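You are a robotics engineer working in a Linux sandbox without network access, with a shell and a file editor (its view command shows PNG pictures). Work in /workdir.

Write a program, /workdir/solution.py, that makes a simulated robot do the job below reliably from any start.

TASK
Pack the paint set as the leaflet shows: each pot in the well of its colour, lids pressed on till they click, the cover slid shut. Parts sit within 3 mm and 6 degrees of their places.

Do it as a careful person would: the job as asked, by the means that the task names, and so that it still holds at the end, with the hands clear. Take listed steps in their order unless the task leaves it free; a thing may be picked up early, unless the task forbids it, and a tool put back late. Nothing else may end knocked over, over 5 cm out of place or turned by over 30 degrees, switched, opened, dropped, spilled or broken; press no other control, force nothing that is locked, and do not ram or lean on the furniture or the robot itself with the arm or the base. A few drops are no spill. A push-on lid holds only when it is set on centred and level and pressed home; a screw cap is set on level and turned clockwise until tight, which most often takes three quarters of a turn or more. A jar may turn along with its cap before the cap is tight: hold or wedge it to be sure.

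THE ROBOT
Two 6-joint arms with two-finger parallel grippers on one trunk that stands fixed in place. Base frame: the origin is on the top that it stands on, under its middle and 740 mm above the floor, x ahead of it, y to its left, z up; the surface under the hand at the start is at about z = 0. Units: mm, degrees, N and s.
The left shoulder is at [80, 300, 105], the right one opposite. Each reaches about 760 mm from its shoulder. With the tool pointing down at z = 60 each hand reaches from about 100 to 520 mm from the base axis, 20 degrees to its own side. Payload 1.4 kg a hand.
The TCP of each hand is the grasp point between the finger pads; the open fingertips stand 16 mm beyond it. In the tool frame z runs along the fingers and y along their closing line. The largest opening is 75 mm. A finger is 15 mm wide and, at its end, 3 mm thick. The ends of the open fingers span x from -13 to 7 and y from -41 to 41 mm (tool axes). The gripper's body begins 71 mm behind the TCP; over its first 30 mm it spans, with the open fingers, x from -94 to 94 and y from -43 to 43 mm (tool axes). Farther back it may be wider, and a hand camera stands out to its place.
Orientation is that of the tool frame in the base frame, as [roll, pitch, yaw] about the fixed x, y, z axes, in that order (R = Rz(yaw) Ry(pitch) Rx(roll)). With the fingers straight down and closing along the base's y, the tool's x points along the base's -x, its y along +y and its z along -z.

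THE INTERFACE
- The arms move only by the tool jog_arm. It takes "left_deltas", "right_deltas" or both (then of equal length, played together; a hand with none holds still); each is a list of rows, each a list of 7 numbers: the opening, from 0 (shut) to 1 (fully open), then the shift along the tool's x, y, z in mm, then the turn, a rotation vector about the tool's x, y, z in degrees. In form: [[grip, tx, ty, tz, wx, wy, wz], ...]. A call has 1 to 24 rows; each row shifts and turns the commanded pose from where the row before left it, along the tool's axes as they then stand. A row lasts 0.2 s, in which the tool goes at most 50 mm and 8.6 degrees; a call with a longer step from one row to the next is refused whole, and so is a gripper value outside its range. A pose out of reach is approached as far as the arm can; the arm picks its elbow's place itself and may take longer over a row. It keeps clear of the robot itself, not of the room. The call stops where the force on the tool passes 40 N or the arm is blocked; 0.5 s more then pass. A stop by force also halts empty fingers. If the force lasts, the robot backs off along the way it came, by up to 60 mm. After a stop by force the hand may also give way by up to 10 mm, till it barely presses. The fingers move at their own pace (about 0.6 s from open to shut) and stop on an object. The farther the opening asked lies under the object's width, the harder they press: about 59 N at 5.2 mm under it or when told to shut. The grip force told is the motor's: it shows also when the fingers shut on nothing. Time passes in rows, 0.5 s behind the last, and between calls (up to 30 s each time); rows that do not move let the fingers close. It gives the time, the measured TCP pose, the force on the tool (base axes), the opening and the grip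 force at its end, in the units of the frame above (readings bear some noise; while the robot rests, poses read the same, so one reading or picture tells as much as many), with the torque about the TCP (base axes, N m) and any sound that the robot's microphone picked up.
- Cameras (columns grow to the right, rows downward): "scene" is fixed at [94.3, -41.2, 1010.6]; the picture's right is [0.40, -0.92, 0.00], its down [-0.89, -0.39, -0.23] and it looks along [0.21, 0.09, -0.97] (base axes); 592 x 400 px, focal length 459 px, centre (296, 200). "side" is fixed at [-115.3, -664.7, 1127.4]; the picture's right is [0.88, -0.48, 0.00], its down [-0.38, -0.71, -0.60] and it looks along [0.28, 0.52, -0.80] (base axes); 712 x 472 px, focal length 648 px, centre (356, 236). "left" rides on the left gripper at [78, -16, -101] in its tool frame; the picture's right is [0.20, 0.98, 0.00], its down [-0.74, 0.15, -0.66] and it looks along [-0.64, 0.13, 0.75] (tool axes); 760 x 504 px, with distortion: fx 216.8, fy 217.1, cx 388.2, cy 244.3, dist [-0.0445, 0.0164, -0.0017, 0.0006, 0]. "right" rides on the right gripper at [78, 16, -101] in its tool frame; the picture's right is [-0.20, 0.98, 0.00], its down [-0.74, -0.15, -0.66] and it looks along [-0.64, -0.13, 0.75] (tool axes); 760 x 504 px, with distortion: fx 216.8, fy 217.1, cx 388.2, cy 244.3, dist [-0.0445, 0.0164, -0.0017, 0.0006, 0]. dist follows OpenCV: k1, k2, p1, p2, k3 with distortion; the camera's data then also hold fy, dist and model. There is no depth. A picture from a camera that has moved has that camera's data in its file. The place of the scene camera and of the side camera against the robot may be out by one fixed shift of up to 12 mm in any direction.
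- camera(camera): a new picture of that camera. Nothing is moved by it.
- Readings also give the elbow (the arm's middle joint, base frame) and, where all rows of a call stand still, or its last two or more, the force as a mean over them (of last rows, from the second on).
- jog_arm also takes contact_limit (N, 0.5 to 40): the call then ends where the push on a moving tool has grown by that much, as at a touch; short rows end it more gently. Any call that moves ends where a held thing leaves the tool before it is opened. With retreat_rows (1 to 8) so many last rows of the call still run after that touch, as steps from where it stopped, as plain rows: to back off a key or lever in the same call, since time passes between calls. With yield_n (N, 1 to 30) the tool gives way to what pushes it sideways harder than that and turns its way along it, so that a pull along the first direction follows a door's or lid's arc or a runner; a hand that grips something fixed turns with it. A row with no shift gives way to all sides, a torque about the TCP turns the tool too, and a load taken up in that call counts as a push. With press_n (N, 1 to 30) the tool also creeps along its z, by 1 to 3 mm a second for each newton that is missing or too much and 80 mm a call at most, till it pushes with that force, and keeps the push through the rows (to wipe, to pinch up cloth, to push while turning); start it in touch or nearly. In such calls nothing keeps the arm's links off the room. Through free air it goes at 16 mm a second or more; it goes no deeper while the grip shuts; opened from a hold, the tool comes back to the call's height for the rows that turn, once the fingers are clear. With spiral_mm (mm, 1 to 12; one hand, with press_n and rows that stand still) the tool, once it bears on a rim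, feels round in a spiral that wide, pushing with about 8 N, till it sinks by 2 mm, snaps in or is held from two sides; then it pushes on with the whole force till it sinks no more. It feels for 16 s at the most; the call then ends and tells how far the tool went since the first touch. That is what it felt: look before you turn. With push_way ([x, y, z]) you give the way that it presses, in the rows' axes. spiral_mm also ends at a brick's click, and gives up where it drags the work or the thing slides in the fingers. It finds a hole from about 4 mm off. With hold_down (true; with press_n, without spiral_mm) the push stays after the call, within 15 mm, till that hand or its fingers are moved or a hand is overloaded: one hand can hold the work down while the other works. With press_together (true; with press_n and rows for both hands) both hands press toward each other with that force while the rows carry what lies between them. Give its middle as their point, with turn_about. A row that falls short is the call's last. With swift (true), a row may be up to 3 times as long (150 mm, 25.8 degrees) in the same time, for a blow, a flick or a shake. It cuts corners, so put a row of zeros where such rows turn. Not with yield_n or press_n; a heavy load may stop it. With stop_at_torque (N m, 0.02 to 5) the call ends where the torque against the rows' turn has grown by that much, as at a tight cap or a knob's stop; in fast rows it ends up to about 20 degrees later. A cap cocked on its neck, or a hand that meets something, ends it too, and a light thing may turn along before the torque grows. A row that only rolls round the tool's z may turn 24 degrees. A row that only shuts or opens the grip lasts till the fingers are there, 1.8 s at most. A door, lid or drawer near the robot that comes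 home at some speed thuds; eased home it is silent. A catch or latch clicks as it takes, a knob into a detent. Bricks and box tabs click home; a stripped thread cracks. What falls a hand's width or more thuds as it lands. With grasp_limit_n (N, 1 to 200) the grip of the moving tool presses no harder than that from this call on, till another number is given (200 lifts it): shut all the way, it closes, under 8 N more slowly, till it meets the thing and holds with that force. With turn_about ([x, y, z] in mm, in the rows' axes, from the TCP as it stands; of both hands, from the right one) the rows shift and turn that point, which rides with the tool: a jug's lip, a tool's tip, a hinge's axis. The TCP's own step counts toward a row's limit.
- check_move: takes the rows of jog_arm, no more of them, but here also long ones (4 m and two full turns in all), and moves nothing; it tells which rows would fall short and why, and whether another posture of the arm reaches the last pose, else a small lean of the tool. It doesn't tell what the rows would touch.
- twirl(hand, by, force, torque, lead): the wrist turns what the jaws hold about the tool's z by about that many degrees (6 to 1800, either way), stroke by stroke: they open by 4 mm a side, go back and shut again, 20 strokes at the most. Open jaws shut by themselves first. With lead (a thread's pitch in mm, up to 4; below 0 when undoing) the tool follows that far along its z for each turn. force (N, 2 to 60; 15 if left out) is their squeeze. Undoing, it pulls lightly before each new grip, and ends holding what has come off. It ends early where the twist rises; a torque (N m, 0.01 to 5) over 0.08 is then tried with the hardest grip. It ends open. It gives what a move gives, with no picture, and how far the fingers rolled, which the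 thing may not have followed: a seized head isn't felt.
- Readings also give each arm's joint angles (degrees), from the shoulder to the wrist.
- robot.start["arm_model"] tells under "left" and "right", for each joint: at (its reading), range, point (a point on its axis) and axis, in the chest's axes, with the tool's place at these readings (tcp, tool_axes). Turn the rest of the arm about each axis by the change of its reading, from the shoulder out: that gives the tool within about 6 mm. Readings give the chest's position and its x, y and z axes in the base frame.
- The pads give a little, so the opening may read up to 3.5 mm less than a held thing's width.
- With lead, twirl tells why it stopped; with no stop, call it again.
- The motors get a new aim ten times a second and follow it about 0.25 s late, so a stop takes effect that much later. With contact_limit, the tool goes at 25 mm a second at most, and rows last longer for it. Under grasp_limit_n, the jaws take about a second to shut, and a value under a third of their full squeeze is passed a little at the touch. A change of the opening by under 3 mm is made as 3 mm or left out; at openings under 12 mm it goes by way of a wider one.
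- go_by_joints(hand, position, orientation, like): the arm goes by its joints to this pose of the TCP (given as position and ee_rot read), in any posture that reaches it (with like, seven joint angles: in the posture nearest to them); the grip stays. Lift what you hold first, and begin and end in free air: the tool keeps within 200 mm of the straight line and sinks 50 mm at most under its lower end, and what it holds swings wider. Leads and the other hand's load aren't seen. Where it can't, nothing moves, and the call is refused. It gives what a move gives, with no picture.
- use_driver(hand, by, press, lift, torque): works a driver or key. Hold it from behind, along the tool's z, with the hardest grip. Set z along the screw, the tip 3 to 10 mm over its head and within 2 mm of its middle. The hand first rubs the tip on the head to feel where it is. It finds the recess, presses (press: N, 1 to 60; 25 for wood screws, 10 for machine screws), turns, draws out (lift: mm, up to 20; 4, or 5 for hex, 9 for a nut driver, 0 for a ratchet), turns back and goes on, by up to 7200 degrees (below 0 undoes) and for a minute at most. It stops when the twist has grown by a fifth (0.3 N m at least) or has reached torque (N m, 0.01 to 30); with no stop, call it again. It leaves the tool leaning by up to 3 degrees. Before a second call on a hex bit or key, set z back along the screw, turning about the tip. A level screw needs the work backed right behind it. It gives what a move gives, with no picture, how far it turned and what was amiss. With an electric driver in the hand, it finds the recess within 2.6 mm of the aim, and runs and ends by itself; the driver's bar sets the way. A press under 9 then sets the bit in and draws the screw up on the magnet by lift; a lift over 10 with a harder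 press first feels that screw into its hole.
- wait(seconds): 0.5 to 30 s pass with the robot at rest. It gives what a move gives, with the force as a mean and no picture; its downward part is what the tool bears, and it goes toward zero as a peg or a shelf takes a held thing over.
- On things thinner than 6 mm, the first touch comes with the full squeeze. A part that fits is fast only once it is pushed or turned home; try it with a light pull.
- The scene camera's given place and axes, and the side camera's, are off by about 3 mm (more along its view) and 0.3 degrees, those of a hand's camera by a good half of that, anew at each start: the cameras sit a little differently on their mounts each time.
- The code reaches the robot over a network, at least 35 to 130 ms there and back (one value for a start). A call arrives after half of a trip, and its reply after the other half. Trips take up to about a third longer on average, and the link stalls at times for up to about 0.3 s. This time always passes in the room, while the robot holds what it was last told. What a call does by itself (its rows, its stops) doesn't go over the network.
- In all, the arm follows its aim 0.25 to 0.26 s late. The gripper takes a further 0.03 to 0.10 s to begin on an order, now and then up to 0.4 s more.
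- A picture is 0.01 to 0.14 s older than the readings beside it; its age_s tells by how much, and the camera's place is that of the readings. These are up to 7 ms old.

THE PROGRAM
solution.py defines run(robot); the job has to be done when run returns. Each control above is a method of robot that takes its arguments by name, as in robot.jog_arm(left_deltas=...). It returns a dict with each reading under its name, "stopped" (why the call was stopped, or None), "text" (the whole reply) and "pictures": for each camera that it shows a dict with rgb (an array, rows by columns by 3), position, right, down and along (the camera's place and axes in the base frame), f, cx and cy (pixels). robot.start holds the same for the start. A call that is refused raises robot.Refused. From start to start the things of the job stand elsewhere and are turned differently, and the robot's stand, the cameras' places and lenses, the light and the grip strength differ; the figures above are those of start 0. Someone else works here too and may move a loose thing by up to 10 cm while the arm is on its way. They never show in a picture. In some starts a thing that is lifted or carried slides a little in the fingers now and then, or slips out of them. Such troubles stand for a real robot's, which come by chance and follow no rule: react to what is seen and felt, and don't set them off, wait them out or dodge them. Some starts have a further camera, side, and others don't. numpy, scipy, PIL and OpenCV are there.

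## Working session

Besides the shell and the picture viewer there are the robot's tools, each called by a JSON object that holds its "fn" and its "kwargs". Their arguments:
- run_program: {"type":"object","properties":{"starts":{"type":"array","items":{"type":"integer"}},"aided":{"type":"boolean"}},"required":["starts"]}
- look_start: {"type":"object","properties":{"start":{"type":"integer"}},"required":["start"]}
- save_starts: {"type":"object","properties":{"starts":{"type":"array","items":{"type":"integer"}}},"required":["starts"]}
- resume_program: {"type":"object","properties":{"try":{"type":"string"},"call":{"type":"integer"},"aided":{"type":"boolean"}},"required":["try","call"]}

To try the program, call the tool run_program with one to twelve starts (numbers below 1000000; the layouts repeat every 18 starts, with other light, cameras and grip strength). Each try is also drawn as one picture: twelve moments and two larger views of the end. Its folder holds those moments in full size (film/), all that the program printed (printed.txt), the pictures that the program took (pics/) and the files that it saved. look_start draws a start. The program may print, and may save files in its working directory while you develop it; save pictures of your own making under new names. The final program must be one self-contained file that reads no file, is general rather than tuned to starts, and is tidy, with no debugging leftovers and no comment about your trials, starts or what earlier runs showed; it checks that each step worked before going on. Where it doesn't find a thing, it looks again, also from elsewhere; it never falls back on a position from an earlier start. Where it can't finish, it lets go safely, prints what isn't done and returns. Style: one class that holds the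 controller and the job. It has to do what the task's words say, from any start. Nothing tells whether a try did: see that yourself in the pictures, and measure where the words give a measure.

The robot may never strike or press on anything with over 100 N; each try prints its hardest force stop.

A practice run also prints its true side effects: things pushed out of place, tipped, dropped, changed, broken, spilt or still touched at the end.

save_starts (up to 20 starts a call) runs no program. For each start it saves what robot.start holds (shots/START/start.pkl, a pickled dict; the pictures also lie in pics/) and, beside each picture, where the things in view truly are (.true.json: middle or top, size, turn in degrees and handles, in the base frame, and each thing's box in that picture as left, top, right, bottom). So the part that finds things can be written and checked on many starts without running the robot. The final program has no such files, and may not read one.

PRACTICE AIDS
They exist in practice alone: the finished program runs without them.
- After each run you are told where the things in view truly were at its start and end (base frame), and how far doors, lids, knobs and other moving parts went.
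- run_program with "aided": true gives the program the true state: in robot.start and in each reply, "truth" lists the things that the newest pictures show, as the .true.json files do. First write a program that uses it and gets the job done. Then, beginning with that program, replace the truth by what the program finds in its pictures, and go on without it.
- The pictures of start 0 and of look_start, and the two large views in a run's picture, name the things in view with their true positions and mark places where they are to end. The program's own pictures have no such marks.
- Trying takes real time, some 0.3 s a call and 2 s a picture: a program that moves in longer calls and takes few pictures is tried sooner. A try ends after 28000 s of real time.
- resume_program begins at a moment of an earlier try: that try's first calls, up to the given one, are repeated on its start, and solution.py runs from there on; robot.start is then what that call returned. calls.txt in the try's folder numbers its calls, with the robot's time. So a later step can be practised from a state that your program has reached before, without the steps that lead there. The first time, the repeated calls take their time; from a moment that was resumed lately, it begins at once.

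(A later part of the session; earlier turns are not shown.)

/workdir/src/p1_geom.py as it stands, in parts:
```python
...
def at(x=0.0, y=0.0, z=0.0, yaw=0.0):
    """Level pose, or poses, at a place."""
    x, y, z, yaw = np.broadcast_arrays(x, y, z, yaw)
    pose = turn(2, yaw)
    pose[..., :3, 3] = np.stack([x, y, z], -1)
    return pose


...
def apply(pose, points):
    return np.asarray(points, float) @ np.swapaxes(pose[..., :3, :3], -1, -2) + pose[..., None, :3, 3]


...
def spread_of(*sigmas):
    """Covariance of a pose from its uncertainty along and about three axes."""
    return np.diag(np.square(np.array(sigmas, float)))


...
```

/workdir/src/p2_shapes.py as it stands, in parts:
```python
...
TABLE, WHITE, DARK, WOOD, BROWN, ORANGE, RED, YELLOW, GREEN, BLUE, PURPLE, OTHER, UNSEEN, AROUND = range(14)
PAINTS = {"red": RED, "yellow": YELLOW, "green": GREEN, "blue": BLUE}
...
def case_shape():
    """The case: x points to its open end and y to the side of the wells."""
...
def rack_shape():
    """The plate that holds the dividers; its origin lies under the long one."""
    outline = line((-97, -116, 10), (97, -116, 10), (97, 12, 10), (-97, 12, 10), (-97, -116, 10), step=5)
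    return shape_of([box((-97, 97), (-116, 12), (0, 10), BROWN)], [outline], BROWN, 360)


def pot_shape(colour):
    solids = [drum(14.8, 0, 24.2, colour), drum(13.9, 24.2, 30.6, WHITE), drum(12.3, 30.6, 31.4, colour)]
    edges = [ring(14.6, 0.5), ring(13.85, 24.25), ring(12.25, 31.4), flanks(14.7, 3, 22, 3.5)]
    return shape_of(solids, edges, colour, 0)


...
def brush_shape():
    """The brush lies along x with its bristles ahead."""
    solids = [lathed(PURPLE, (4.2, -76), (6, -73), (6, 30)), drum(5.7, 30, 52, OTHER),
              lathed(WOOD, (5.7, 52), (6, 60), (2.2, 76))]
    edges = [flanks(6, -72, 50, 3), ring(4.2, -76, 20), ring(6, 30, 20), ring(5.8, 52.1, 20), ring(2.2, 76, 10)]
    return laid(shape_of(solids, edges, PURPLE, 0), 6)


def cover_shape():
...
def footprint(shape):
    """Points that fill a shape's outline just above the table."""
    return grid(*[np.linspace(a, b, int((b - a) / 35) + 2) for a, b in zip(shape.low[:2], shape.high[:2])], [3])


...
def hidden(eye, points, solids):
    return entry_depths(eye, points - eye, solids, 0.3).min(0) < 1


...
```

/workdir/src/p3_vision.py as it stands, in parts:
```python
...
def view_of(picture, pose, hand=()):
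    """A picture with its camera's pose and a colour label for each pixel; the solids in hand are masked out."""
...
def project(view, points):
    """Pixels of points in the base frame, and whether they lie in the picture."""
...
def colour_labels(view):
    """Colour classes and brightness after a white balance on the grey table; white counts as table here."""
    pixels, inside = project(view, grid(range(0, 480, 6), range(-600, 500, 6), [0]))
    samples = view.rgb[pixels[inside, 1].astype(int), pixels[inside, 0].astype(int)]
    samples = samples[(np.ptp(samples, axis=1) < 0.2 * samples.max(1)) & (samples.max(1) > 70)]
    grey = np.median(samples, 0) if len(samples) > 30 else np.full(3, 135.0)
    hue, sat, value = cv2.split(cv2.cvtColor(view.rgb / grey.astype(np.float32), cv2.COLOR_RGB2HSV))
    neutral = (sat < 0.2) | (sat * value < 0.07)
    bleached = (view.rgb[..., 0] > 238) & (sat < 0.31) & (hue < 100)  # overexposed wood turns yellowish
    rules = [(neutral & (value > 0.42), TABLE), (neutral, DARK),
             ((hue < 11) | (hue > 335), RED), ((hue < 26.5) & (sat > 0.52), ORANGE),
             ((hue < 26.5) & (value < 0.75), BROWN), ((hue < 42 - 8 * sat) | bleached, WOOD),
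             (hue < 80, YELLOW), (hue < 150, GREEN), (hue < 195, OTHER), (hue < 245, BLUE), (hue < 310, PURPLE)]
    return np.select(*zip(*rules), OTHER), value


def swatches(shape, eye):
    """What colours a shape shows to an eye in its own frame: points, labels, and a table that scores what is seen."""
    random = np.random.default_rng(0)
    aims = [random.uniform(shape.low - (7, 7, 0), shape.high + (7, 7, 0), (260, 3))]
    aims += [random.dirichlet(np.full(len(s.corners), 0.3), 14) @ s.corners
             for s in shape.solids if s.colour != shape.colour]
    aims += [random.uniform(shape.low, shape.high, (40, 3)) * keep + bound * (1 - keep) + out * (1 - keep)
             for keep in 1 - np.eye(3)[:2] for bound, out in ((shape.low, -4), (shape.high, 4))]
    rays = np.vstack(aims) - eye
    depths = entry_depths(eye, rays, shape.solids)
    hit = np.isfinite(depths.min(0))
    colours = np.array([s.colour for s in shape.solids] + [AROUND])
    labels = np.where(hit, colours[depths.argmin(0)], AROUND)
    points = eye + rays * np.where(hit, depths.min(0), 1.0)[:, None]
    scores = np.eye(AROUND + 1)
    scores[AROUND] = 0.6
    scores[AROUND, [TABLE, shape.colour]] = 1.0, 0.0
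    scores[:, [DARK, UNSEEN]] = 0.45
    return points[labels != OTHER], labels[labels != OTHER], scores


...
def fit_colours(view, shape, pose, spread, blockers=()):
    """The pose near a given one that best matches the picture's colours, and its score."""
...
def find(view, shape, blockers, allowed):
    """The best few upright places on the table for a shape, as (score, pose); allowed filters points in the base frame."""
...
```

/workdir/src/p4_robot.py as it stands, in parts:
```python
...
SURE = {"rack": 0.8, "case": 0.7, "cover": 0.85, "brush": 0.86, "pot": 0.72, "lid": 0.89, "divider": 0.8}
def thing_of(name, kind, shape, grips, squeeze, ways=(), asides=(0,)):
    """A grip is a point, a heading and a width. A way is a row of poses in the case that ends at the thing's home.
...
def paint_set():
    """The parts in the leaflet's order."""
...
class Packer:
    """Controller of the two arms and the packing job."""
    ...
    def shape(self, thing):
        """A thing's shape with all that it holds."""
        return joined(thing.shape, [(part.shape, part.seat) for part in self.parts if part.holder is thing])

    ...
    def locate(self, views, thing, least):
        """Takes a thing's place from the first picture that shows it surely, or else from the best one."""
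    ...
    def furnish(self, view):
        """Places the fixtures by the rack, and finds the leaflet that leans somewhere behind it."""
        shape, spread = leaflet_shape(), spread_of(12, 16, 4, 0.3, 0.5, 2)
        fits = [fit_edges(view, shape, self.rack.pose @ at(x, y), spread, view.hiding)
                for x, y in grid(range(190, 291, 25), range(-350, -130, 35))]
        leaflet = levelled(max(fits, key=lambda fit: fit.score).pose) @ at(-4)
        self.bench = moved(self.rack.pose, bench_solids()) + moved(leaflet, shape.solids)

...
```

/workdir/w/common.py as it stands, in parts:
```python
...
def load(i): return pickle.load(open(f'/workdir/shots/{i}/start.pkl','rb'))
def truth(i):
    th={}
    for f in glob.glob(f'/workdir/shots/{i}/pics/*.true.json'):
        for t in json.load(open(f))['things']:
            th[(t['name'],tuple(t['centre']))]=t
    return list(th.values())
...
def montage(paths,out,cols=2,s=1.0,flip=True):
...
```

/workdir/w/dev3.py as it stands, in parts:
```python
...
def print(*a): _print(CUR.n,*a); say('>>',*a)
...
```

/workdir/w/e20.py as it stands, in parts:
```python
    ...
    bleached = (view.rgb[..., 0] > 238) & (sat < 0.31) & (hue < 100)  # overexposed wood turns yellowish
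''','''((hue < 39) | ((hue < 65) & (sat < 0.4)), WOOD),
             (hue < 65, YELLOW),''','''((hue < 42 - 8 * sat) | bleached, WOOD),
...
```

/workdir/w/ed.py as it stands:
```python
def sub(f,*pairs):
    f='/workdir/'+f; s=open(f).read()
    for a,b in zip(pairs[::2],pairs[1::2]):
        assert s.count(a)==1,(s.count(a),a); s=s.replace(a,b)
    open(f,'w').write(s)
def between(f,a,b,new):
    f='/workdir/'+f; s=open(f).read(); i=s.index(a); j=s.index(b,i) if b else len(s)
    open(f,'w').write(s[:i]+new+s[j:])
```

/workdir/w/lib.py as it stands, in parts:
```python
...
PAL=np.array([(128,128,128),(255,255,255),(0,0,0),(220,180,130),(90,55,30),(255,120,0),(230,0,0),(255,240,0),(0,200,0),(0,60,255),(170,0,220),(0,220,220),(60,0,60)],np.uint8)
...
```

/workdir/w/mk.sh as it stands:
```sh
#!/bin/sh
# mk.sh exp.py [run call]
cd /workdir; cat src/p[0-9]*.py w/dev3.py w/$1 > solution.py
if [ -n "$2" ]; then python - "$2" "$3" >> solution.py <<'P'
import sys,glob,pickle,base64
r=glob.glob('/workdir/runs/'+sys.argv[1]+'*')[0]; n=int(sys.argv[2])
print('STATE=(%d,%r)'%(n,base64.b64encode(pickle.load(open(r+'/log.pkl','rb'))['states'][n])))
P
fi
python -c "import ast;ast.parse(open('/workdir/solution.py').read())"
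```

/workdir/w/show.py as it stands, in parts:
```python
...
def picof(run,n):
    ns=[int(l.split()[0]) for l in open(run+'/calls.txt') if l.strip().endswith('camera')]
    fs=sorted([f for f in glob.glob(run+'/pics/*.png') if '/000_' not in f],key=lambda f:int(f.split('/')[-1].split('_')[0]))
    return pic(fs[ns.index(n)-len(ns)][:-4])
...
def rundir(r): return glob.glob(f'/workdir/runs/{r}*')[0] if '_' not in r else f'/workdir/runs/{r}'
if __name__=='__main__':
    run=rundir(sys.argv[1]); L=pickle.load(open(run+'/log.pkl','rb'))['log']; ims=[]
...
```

```bash
cd /workdir; sed -n '/# mark lid of the red/,/# mark lid of the yellow/p' runs/042_start148/dev.txt | cut -c1-200
```

```text
261 # mark lid of the red pot
261 == lid of the red pot left lean 30 hold 0 val 0.78 from [211 -63   0   0] goal None case [ 387   25    1 -155]
263   spot lid of the red pot OK 74 1.0 [-1.1 -2.7  4.3  0.1 -0.4  0. ] z 4.3
265   spot lid of the red pot OK 73 0.98 [-0.9  1.  -0.6 -0.3 -0.4 -0. ] z 3.6
269   load 42 0.64 [ 0.1  0.2 -0.5  0.   0.4  0. ] k0 [0. 4. 4.] w 31.3
271   watch [-1.8 -4.7 39.9 -0.   0.2 -0.6] case 743 0.81 2.5 | load 42 0.88 [-0.4 -0.1  0.1  0.   0.1  0. ] k0 [0. 1. 1.] w 31.3 trim [0.9 1.2 0.9]
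273   watch [ 5.2 -0.5 21.7 -0.  14.3 -0.1] case 744 0.81 0.8 | load 42 0.83 [-0.6 -0.2  0.1 -0.  -0.2 -0. ] k0 [0. 4. 4.] w 31.3 trim [0.4 1.5 0.1]
274   push [ 3.5 -1.4 10.6 -0.3 14.8 -0.4] F [-3.0, 1.4, 3.5]
275   push [-0.5 -0.2 14.7 -0.5 -0.4 -0.2] F [3.9, -3.1, 4.0]
276   push [ 0.3  1.2 22.6 -0.   0.2  0.1] F [-5.1, 4.6, -2.0]
278   watch [12.2  1.7 18.8  0.   3.3 -0.1] case 747 0.81 0.6 | load 43 0.66 [  7.9   0.8   0.6  -0.  -11.6   0. ] SLIDk3 [ 0. 27. 37.] w 31.3 trim [ 0.5  1.4 -0.5]
280   watch [-0.5  0.1 19.4  0.1 -3.6 -0.2] case 827 0.86 1.7 | load 43 1.0 [  3.3  -0.1   1.    0.1 -29.7   0. ] SLIDk3 [44. 49. 73.] w 31.3 trim [ 0.4  1.6 -0.7]
280 >> lid of the red pot: a place is out of the left arm's reach
288 == lid of the red pot left lean 18 hold 0 val 0.72 from [409 159   0  60] goal None case [ 389   25   -1 -155]
290   spot lid of the red pot OK 73 0.86 [-0.4  1.3  0.3 -0.3 -0.2  0. ] z 0.3
292   spot lid of the red pot OK 73 0.93 [-1.   1.  -0.7  0.2  0.3  0. ] z -0.4
296   load 43 0.79 [ 1.5  0.1  1.6  0.1 -0.1  0. ] k0 [0. 6. 7.] w 31.3
298   watch [ 4.5 -0.5 38.8 -0.3 -0.3 -0.1] case 732 0.83 2.5 | load 41 1.0 [-0.4 -0.   0.4  0.1 -0.2  0. ] k0 [0. 1. 1.] w 31.3 trim [-0.4 -0.1  0.8]
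300   watch [ -4.    0.6  14.2   0.4 -14.2  -0. ] case 768 0.78 1.0 | load 43 0.98 [ 0.1  0.1 -0.   0.  -0.   0. ] k0 [ 0. -1. -1.] w 31.3 trim [-0.1 -0.5  1.9]
301   push [ -4.   -0.8   3.8  -0.1 -15.   -0.1] F [1.3, -0.8, 1.3]
302   push [ 4.  -2.8  4.7 -0.7 -1.5 -0.1] F [-4.9, 2.9, 0.8]
303   push [ 0.4 -1.6 23.9 -0.   0.   0.2] F [-6.0, 4.1, -2.9]
305   watch [ -4.8   1.   17.9   0.4 -14.7   0.1] case 770 0.81 0.2 | load 42 0.79 [-0.3 -0.   0.3  0.  -0.2  0. ] k0 [0. 1. 2.] w 31.3 trim [ 0.1 -0.9  2.5]
306   push [ -4.    0.5   4.7   0.3 -14.8  -0. ] F [0.9, -0.7, 1.2]
307   push [ 5.1 -2.7  5.8 -0.4 -1.3 -0.2] F [-1.7, 0.7, 1.7]
308   push [ 1.4 -1.2 27.6  0.  -0.3  0.2] F [-4.5, 4.2, -2.5]
310   watch [ -4.   -0.6  17.8   0.3 -14.6   0.2] case 768 0.79 0.3 | load 41 0.86 [-0.4 -0.1  0.4 -0.  -0.1 -0. ] k0 [0. 0. 0.] w 31.3 trim [ 0.  -0.6  2.9]
311   push [ -4.    0.8   6.1   0.4 -14.9  -0.2] F [1.1, 1.1, 0.7]
312   push [ 2.8 -1.7  5.2 -0.1 -0.8 -0.3] F [-4.9, 3.6, -0.2]
313   push [-0.4 -0.6 24.7  0.3 -0.   0. ] F [-4.0, 3.7, -2.4]
313 >> lid of the red pot: the lid of the red pot does not go into its place
321 == lid of the red pot right lean 24 hold 0 val 0.50 from [408 -84   0 -30] goal None case [ 386   26    0 -155]
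328   spot lid of the red pot OK 73 0.89 [ 2.2 -1.2 -1.9 -0.3 -0.5 -0. ] z -1.9
330   spot lid of the red pot OK 73 0.87 [-1.7  0.9  1.1  0.3  0.3  0. ] z -0.7
334   load 41 0.9 [-0.4 -0.1  0.6 -0.2 -0.  -0. ] k0 [ 0. -2. -1.] w 30.9
336   watch [-2.3 -0.8 40.7  0.5 -0.2  0.5] case 727 0.85 2.7 | load 42 0.78 [-0.3 -0.1  0.1 -0.1  0.  -0. ] k0 [ 0. -2. -2.] w 30.9 trim [ 1.1 -0.8  1.6]
338   watch [ -4.6   1.   16.5  -0.4 -14.6   0.4] case 752 0.79 0.7 | load 41 0.81 [-0.6  0.1  0.3 -0.  -0.2 -0. ] k0 [0. 1. 2.] w 30.9 trim [ 1.5 -0.9  2.5]
339   push [ -3.3  -0.5   5.    0.1 -14.8   0. ] F [1.4, 1.0, 4.0]
340   push [ 1.7 -0.7  1.2  0.  -0.7 -0.3] F [-6.1, -5.0, -0.4]
341   push [ 0.7  0.1 -0.  -0.2 -0.2 -0. ] 5 N F [2.3, 1.4, 7.5]
342   push [ 0.1  0.1 -1.2 -0.2  0.1  0.1] 10 N F [-5.2, -4.7, 8.7]
343   push [-0.9 -0.7 -2.4 -0.3  0.3  0. ] 15 N F [-1.9, -0.8, 16.2]
344   !! jog_arm None snap []
344   push [-2.  -0.9 -4.  -0.4  0.7  0. ] 19 N F [0.1, -0.6, 19.9]
347 # mark lid of the yellow pot
```

```bash
cd /workdir/w; python show.py 042_start137 347,349,353 0.8 "(0,0,760,504)"; cp m.png m1.png; cat > y6.py <<'E'
from show import *
exec(open('/workdir/src/p4_robot.py').read())
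ims=[]
for run in sorted(glob.glob('/workdir/runs/04[012]_*')):
    D=pickle.load(open(run+'/log.pkl','rb')); e=D['views'][0]; p=picof(run,e['n']); v=view_of(p,e['pose'])
    s=Packer.__new__(Packer); s.parts=paint_set(); s.rack=thing_of("rack","rack",rack_shape(),[],0)
    for k,d in enumerate(s.parts[:4]): d.holder,d.seat=s.rack,at(0,-35*k,3)
    R=find(v,s.shape(s.rack),e['hiding'],lambda q:np.ones(len(q),bool))
    print(run[-3:],[round(float(r[0]),2) for r in R[:2]],end='; ')
    if R[0][0]<0.84:
        c=project(v,apply(R[0][1],[[0,-50,0]]))[0][0].astype(int); x0,y0=np.clip(c-70,0,v.size-140)
        a=np.asarray(p['rgb'])[y0:y0+140,x0:x0+140]; b=PAL[v.labels[y0:y0+140,x0:x0+140]]
        ims.append(cv2.resize(np.vstack([a,b]).astype(np.uint8),None,fx=2,fy=2,interpolation=cv2.INTER_NEAREST))
montage(ims,'m2.png',6,1,False)
E
python y6.py
```

```text
120 [0.92, 0.92]; 121 [0.95, 0.83]; 122 [0.87, 0.54]; 123 [0.84, 0.53]; 126 [0.92, 0.77]; 127 [0.91, 0.68]; 128 [0.85, 0.84]; 129 [0.91, 0.62]; 130 [0.89, 0.88]; 131 [0.81, 0.53]; 132 [0.86, 0.85]; 133 [0.89, 0.68]; 134 [0.67, 0.53]; 135 [0.92, 0.69]; 136 [0.9, 0.54]; 137 [0.85, 0.53]; 138 [0.92, 0.86]; 139 [0.88, 0.88]; 140 [0.93, 0.92]; 141 [0.92, 0.92]; 142 [0.56, 0.53]; 143 [0.9, 0.89]; 144 [0.93, 0.76]; 146 [0.85, 0.84]; 137 [0.86, 0.53]; 140 [0.94, 0.93]; 145 [0.95, 0.68]; 147 [0.91, 0.65]; 148 [0.89, 0.6]; 149 [0.87, 0.7]; 150 [0.9, 0.9]; 151 [0.82, 0.65]; 152 [0.87, 0.86]; 153 [0.93, 0.68]; 154 [0.87, 0.6]; 155 [0.76, 0.52]; 
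```

View /workdir/w/m1.png

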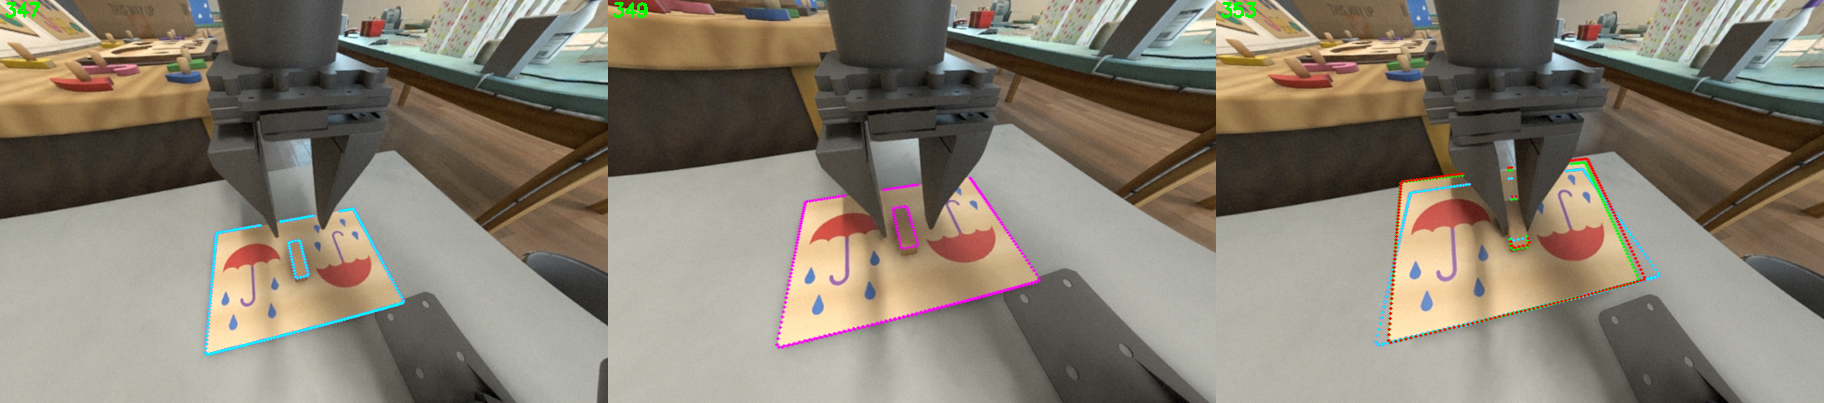

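View /workdir/w/m2.png

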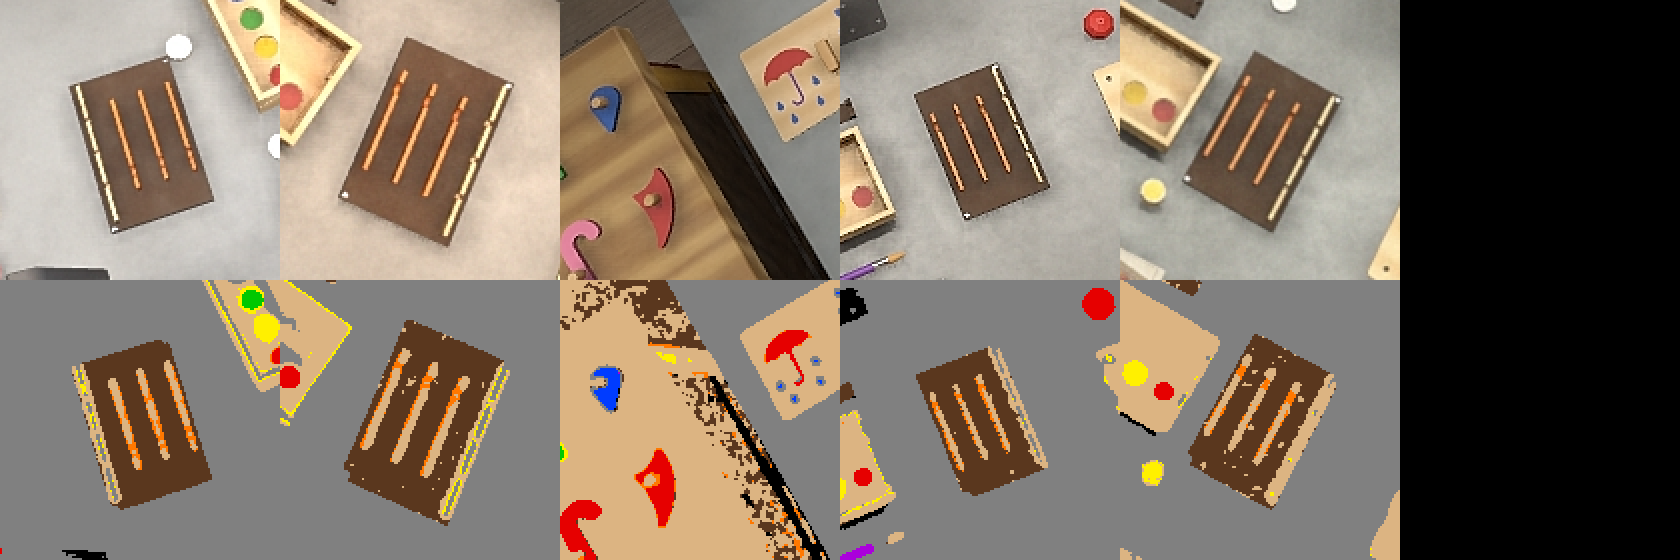

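```bash
cd /workdir/w; cat > y7.py <<'E'
from show import *
exec(open('/workdir/src/p4_robot.py').read())
import zlib
# cache: first overview of each start, with the poses of things as the run found them
out=[];seen=set()
for run in sorted(glob.glob('/workdir/runs/03*')+glob.glob('/workdir/runs/04*'))[::-1]:
    S=int(run.split('start')[-1])
    if S in seen: continue
    try:
        D=pickle.load(open(run+'/log.pkl','rb')); e=D['views'][0]; p=picof(run,e['n'])
        if e['n']>12 or 'dist' in p: continue
    except Exception as ex: continue
    seen.add(S); out.append((S,p,e['pose'],e['hiding']))
pickle.dump(out,open('y7.pkl','wb')); print(len(out),sorted(seen))
for t in truth(11): print(t['name'],t['centre'],t['yaw'])
E
python y7.py
```

```text
72 [84, 85, 86, 87, 88, 89, 90, 91, 92, 93, 94, 95, 96, 97, 98, 99, 100, 101, 102, 103, 104, 105, 106, 107, 108, 109, 110, 111, 112, 113, 114, 115, 116, 117, 118, 119, 120, 121, 122, 123, 124, 125, 126, 127, 128, 129, 130, 131, 132, 133, 134, 135, 136, 137, 138, 139, 140, 141, 142, 143, 144, 145, 146, 147, 148, 149, 150, 151, 152, 153, 154, 155]
paint case [308.0, -130.0, 26.0] -92.0
long divider [300.0, 112.0, 14.0] 0.0
short divider [300.0, 77.0, 14.0] 0.0
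short divider [300.0, 42.0, 14.0] 0.0
short divider [300.0, 7.0, 14.0] 0.0
paint pot [199.0, -341.0, 16.0] -161.0
paint pot [429.0, -27.0, 16.0] 36.0
paint pot [418.0, -216.0, 16.0] 72.0
paint pot [310.0, -464.0, 16.0] 125.0
chunky brush [314.0, -285.0, 6.0] 29.0
sliding cover [152.0, -463.0, 10.0] -3.0
pot lid [442.0, -140.0, 6.0] 16.0
pot lid [130.0, -189.0, 6.0] 134.0
pot lid [123.0, -2.0, 6.0] -55.0
pot lid [428.0, -440.0, 6.0] 42.0
roof plate [325.0, 305.0, 15.0] -90.0
```

```bash
cd /workdir/w; cat > y8.py <<'E'
from show import *
exec(open('/workdir/src/p4_robot.py').read())
import multiprocessing as mp
DATA=pickle.load(open('y7.pkl','rb'))
src=open('/workdir/src/p3_vision.py').read()
def variant(name):
    s=src
    for a,b in VAR[name]: assert a in s,a; s=s.replace(a,b)
    exec(s,globals())
B='bleached = (view.rgb[..., 0] > 238) & (sat < 0.31) & (hue < 100)'
SC='    scores[:, [DARK, UNSEEN]] = 0.45\n'
VAR={'now':[],
 'old':[(B,'bleached=(hue<65)&(sat<0.4)'),('(hue < 42 - 8 * sat)','(hue<39)'),('hue < 80','hue < 65')],
 'dil':[(B,'bleached=(cv2.dilate(view.rgb[...,0],np.ones((3,3)))>232)&(sat<0.33)&(hue<100)')],
 'soft':[(SC,SC+'    scores[ORANGE, WOOD], scores[WOOD, YELLOW], scores[YELLOW, WOOD] = 0.6, 0.6, 0.3\n')],
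}
def job(a):
    name,(S,p,pose,hid)=a; variant(name); v=view_of(p,pose); T=truth(S%18); g=lambda n:[t for t in T if t['name']==n]
    s=Packer.__new__(Packer); s.parts=paint_set(); s.rack=thing_of("rack","rack",rack_shape(),[],0)
    for k,d in enumerate(s.parts[:4]): d.holder,d.seat=s.rack,at(0,-35*k,3)
    P=lambda t:at(*t['centre'][:2],0,t['yaw'])
    items=[('rack',s.shape(s.rack),P(g('long divider')[0])),('case',case_shape(),P(g('paint case')[0])),('cover',cover_shape(),P(g('sliding cover')[0])),('brush',brush_shape(),P(g('chunky brush')[0]))]
    items+=[(n,pot_shape(c),P(t)) for (n,c),t in zip(PAINTS.items(),g('paint pot'))]
    out={}
    for n,sh,q in items:
        if hidden(v.eye,apply(q,footprint(sh)),hid).any() or not project(v,apply(q,footprint(sh)))[1].all(): continue
        out[n]=fit_colours(v,sh,q,spread_of(8,8,0,0,0,1*bool(sh.period)),hid)[1]
    return S,out
if __name__=='__main__':
    for name in sys.argv[1:]:
        with mp.Pool(2) as pool: R=pool.map(job,[(name,d) for d in DATA])
        print(name)
        for n in ('rack','case','cover','brush',*PAINTS):
            A=sorted((round(float(o[n]),2),S) for S,o in R if n in o); print('  %-7s'%n,len(A),'median',A[len(A)//2][0],A[:6])
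E
time OMP_NUM_THREADS=1 OPENBLAS_NUM_THREADS=1 python y8.py old now dil soft
```

```text
old
  rack    63 median 0.9 [(0.78, 155), (0.82, 91), (0.82, 111), (0.82, 134), (0.83, 131), (0.83, 151)]
  case    71 median 0.93 [(0.86, 134), (0.88, 104), (0.88, 106), (0.89, 107), (0.89, 123), (0.89, 128)]
  cover   49 median 0.96 [(0.9, 101), (0.9, 108), (0.91, 103), (0.92, 131), (0.93, 91), (0.93, 152)]
  brush   62 median 0.98 [(0.92, 122), (0.94, 104), (0.94, 136), (0.95, 100), (0.95, 112), (0.95, 148)]
  red     66 median 0.82 [(0.69, 135), (0.72, 148), (0.74, 112), (0.74, 130), (0.75, 89), (0.76, 84)]
  yellow  72 median 0.72 [(0.56, 137), (0.58, 130), (0.62, 112), (0.66, 91), (0.68, 95), (0.68, 128)]
  green   67 median 0.88 [(0.68, 137), (0.71, 115), (0.74, 138), (0.75, 104), (0.81, 113), (0.81, 123)]
  blue    69 median 0.87 [(0.67, 121), (0.68, 103), (0.68, 147), (0.77, 151), (0.79, 91), (0.79, 95)]
now
  rack    63 median 0.9 [(0.75, 155), (0.81, 131), (0.81, 134), (0.81, 151), (0.82, 91), (0.82, 111)]
  case    71 median 0.92 [(0.84, 134), (0.87, 104), (0.87, 106), (0.87, 107), (0.88, 87), (0.88, 142)]
  cover   49 median 0.96 [(0.9, 101), (0.9, 108), (0.91, 103), (0.92, 131), (0.93, 91), (0.93, 152)]
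  brush   62 median 0.98 [(0.92, 122), (0.94, 104), (0.94, 136), (0.95, 100), (0.95, 112), (0.95, 148)]
  red     66 median 0.82 [(0.69, 135), (0.72, 148), (0.74, 112), (0.74, 130), (0.75, 89), (0.76, 84)]
  yellow  72 median 0.76 [(0.68, 148), (0.69, 99), (0.69, 129), (0.7, 92), (0.7, 122), (0.71, 111)]
  green   67 median 0.88 [(0.68, 137), (0.71, 115), (0.74, 138), (0.75, 104), (0.81, 113), (0.81, 123)]
  blue    69 median 0.87 [(0.67, 121), (0.68, 103), (0.68, 147), (0.77, 151), (0.79, 91), (0.79, 95)]
dil
  rack    63 median 0.9 [(0.75, 155), (0.81, 131), (0.81, 151), (0.82, 91), (0.82, 111), (0.83, 134)]
  case    71 median 0.93 [(0.86, 134), (0.88, 104), (0.88, 106), (0.88, 107), (0.89, 87), (0.89, 123)]
  cover   49 median 0.96 [(0.9, 101), (0.9, 108), (0.91, 103), (0.92, 131), (0.93, 91), (0.93, 152)]
  brush   62 median 0.98 [(0.92, 122), (0.94, 104), (0.94, 136), (0.95, 100), (0.95, 112), (0.95, 148)]
  red     66 median 0.82 [(0.69, 135), (0.72, 148), (0.74, 112), (0.74, 130), (0.75, 89), (0.76, 84)]
  yellow  72 median 0.75 [(0.62, 130), (0.68, 148), (0.69, 99), (0.69, 129), (0.7, 92), (0.7, 128)]
  green   67 median 0.88 [(0.68, 137), (0.71, 115), (0.74, 138), (0.75, 104), (0.81, 113), (0.81, 123)]
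  blue    69 median 0.87 [(0.67, 121), (0.68, 103), (0.68, 147), (0.77, 151), (0.79, 91), (0.79, 95)]
soft
  rack    63 median 0.91 [(0.85, 155), (0.86, 134), (0.86, 151), (0.87, 111), (0.87, 142), (0.87, 146)]
  case    71 median 0.93 [(0.86, 134), (0.88, 104), (0.88, 106), (0.88, 107), (0.89, 87), (0.89, 142)]
  cover   49 median 0.96 [(0.9, 101), (0.9, 108), (0.91, 103), (0.92, 131), (0.93, 91), (0.93, 152)]
  brush   62 median 0.98 [(0.92, 122), (0.94, 104), (0.94, 136), (0.95, 100), (0.95, 112), (0.95, 148)]
  red     66 median 0.82 [(0.69, 135), (0.72, 148), (0.74, 112), (0.74, 130), (0.75, 89), (0.76, 84)]
  yellow  72 median 0.76 [(0.68, 148), (0.69, 99), (0.69, 129), (0.7, 92), (0.7, 122), (0.71, 111)]
  green   67 median 0.88 [(0.68, 137), (0.71, 115), (0.74, 138), (0.75, 104), (0.81, 113), (0.81, 123)]
  blue    69 median 0.87 [(0.67, 121), (0.68, 103), (0.68, 147), (0.77, 151), (0.79, 91), (0.79, 95)]
real	1m41.944s
user	3m18.398s
sys	0m1.057s
```

```bash
cd /workdir/w; cat > e24.py <<'E'
from ed import *
sub('src/p3_vision.py','''    scores[:, [DARK, UNSEEN]] = 0.45
''','''    scores[:, [DARK, UNSEEN]] = 0.45
    scores[[WOOD, ORANGE], [YELLOW, WOOD]] = 0.6, 0.6 * (shape.colour != ORANGE)  # what bright light makes of them
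''')
E
python e24.py; cat > y9.py <<'E'
from show import *
exec(open('/workdir/src/p4_robot.py').read())
import multiprocessing as mp
DATA=pickle.load(open('y7.pkl','rb'))
class R: pass
def job(a):
    S,p,pose,hid=a; r=R(); r.start=load(S%18); s=Packer(r); v=view_of(p,pose); v.hiding=hid; v.range=np.inf
    T=truth(S%18); out=[]
    loose = sorted((part for part in s.parts if not part.holder), key=lambda part: part.kind != "cover")
    N={'rack':'long divider','case':'paint case','cover':'sliding cover','brush':'chunky brush','pot':'paint pot','lid':'pot lid'}
    for t in [s.rack,s.case]+loose:
        tag=''
        if not s.locate([v],t,SURE[t.kind]): tag='low '; s.locate([v],t,0.62)
        if t.pose is None: out.append(t.name+' none'); continue
        if t is s.rack: s.furnish(v)
        C=[x for x in T if x['name']==N[t.kind]]
        if t.kind=='pot' and len(C)==4: C=[C[list(PAINTS).index(t.name.split()[0])]]
        d=min([np.linalg.norm(np.array(x['centre'][:2])-t.pose[:2,3]) for x in C]+[999])
        if d>20 or tag: out.append('%s%s %.0f%s'%(tag,t.name.replace('lid of the','lid'),d,' WRONG %s'%t.pose[:2,3].round() if d>20 else ''))
    return S,out
if __name__=='__main__':
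    with mp.Pool(2) as pool:
        for S,o in sorted(pool.map(job,DATA)):
            if o: print(S,S%18,'; '.join(o))
E
time OMP_NUM_THREADS=1 OPENBLAS_NUM_THREADS=1 python y9.py
```

```text
86 14 red pot none; green pot none; blue pot none; low brush 39 WRONG [136. -93.]; low lid green pot 355 WRONG [ 118. -722.]; low lid blue pot 253 WRONG [ 228. -668.]
89 17 low cover 1; brush none; low lid blue pot 759 WRONG [538. 484.]
90 0 low cover 5
93 3 low cover 18
96 6 lid of the blue pot none
97 7 green pot none; low lid blue pot 52 WRONG [ 523. -248.]
100 10 low rack 99 WRONG [302. 113.]; low case 1; low cover 757 WRONG [354. 412.]; low red pot 625 WRONG [212. 380.]; yellow pot none; blue pot none; low brush 10; low lid red pot 676 WRONG [534. 399.]; low lid yellow pot 837 WRONG [537. 576.]; low lid green pot 626 WRONG [215. 479.]; low lid blue pot 231 WRONG [ 511. -293.]
103 13 blue pot none; lid red pot 116 WRONG [ 82. -92.]
105 15 low rack 104 WRONG [303. 208.]; low case 2; low cover 934 WRONG [594. 612.]; yellow pot none; green pot none; blue pot none; brush none; low lid green pot 514 WRONG [533. 492.]; low lid blue pot 444 WRONG [570. 314.]
106 16 rack none
107 17 low cover 14; brush none; low lid blue pot 254 WRONG [634. -78.]
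108 0 rack none
114 6 low lid blue pot 756 WRONG [527. 525.]
115 7 low green pot 9; low lid blue pot 11
116 8 rack none
117 9 low cover 10
118 10 low lid blue pot 376 WRONG [ 86. 256.]
119 11 cover none
121 13 blue pot none
122 14 rack none; red pot none; green pot none; low lid blue pot 466 WRONG [216. 275.]
124 16 rack none
125 17 low cover 7; brush none; lid of the blue pot none
127 1 cover none; lid of the blue pot none
128 2 low rack 102 WRONG [292. 111.]; low case 10; cover none; red pot none; blue pot none; low brush 13; low lid blue pot 100 WRONG [526. 117.]
129 3 yellow pot 21 WRONG [ 569. -225.]
130 4 low rack 101 WRONG [294. 211.]; low case 4; low cover 801 WRONG [352. 508.]; red pot none; low yellow pot 717 WRONG [202. 564.]; low lid red pot 5; low lid yellow pot 587 WRONG [530. 495.]; low lid green pot 157 WRONG [ 536. -143.]; low lid blue pot 437 WRONG [546. 250.]
132 6 low lid blue pot 751 WRONG [532. 518.]
133 7 green pot none; low lid blue pot 766 WRONG [543. 492.]
134 8 low rack 103 WRONG [302. 109.]; case none; cover none; yellow pot none; blue pot none; low lid red pot 5; low lid yellow pot 684 WRONG [203. 473.]; low lid green pot 290 WRONG [542.  30.]; low lid blue pot 392 WRONG [550. 143.]
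135 9 red pot none; lid blue pot 100 WRONG [121. -25.]
136 10 lid of the green pot none; lid of the blue pot none
137 11 green pot none
140 14 red pot none; green pot none; low brush 40 WRONG [131. -89.]; low lid green pot 331 WRONG [ 147. -712.]; low lid blue pot 328 WRONG [  92. -662.]
142 16 rack none
143 17 cover none; low yellow pot 11; brush none; low lid yellow pot 10; low lid green pot 191 WRONG [540. -94.]; low lid blue pot 244 WRONG [620. -78.]
145 1 low cover 11
146 2 low brush 38 WRONG [ 142. -145.]
147 3 blue pot none; lid yellow pot 202 WRONG [ 95. -63.]
148 4 yellow pot none; lid red pot 157 WRONG [  57. -136.]
150 6 lid of the blue pot none
153 9 low rack 103 WRONG [306. 109.]; case none; low cover 860 WRONG [363. 409.]; low yellow pot 727 WRONG [213. 461.]; green pot none; low lid green pot 395 WRONG [536. 254.]; low lid blue pot 531 WRONG [540. 394.]
154 10 lid of the blue pot none
real	4m8.859s
user	7m57.266s
sys	0m5.653s
```

```bash
cd /workdir; sh w/mk.sh none.py
```

```text
(no output)
```

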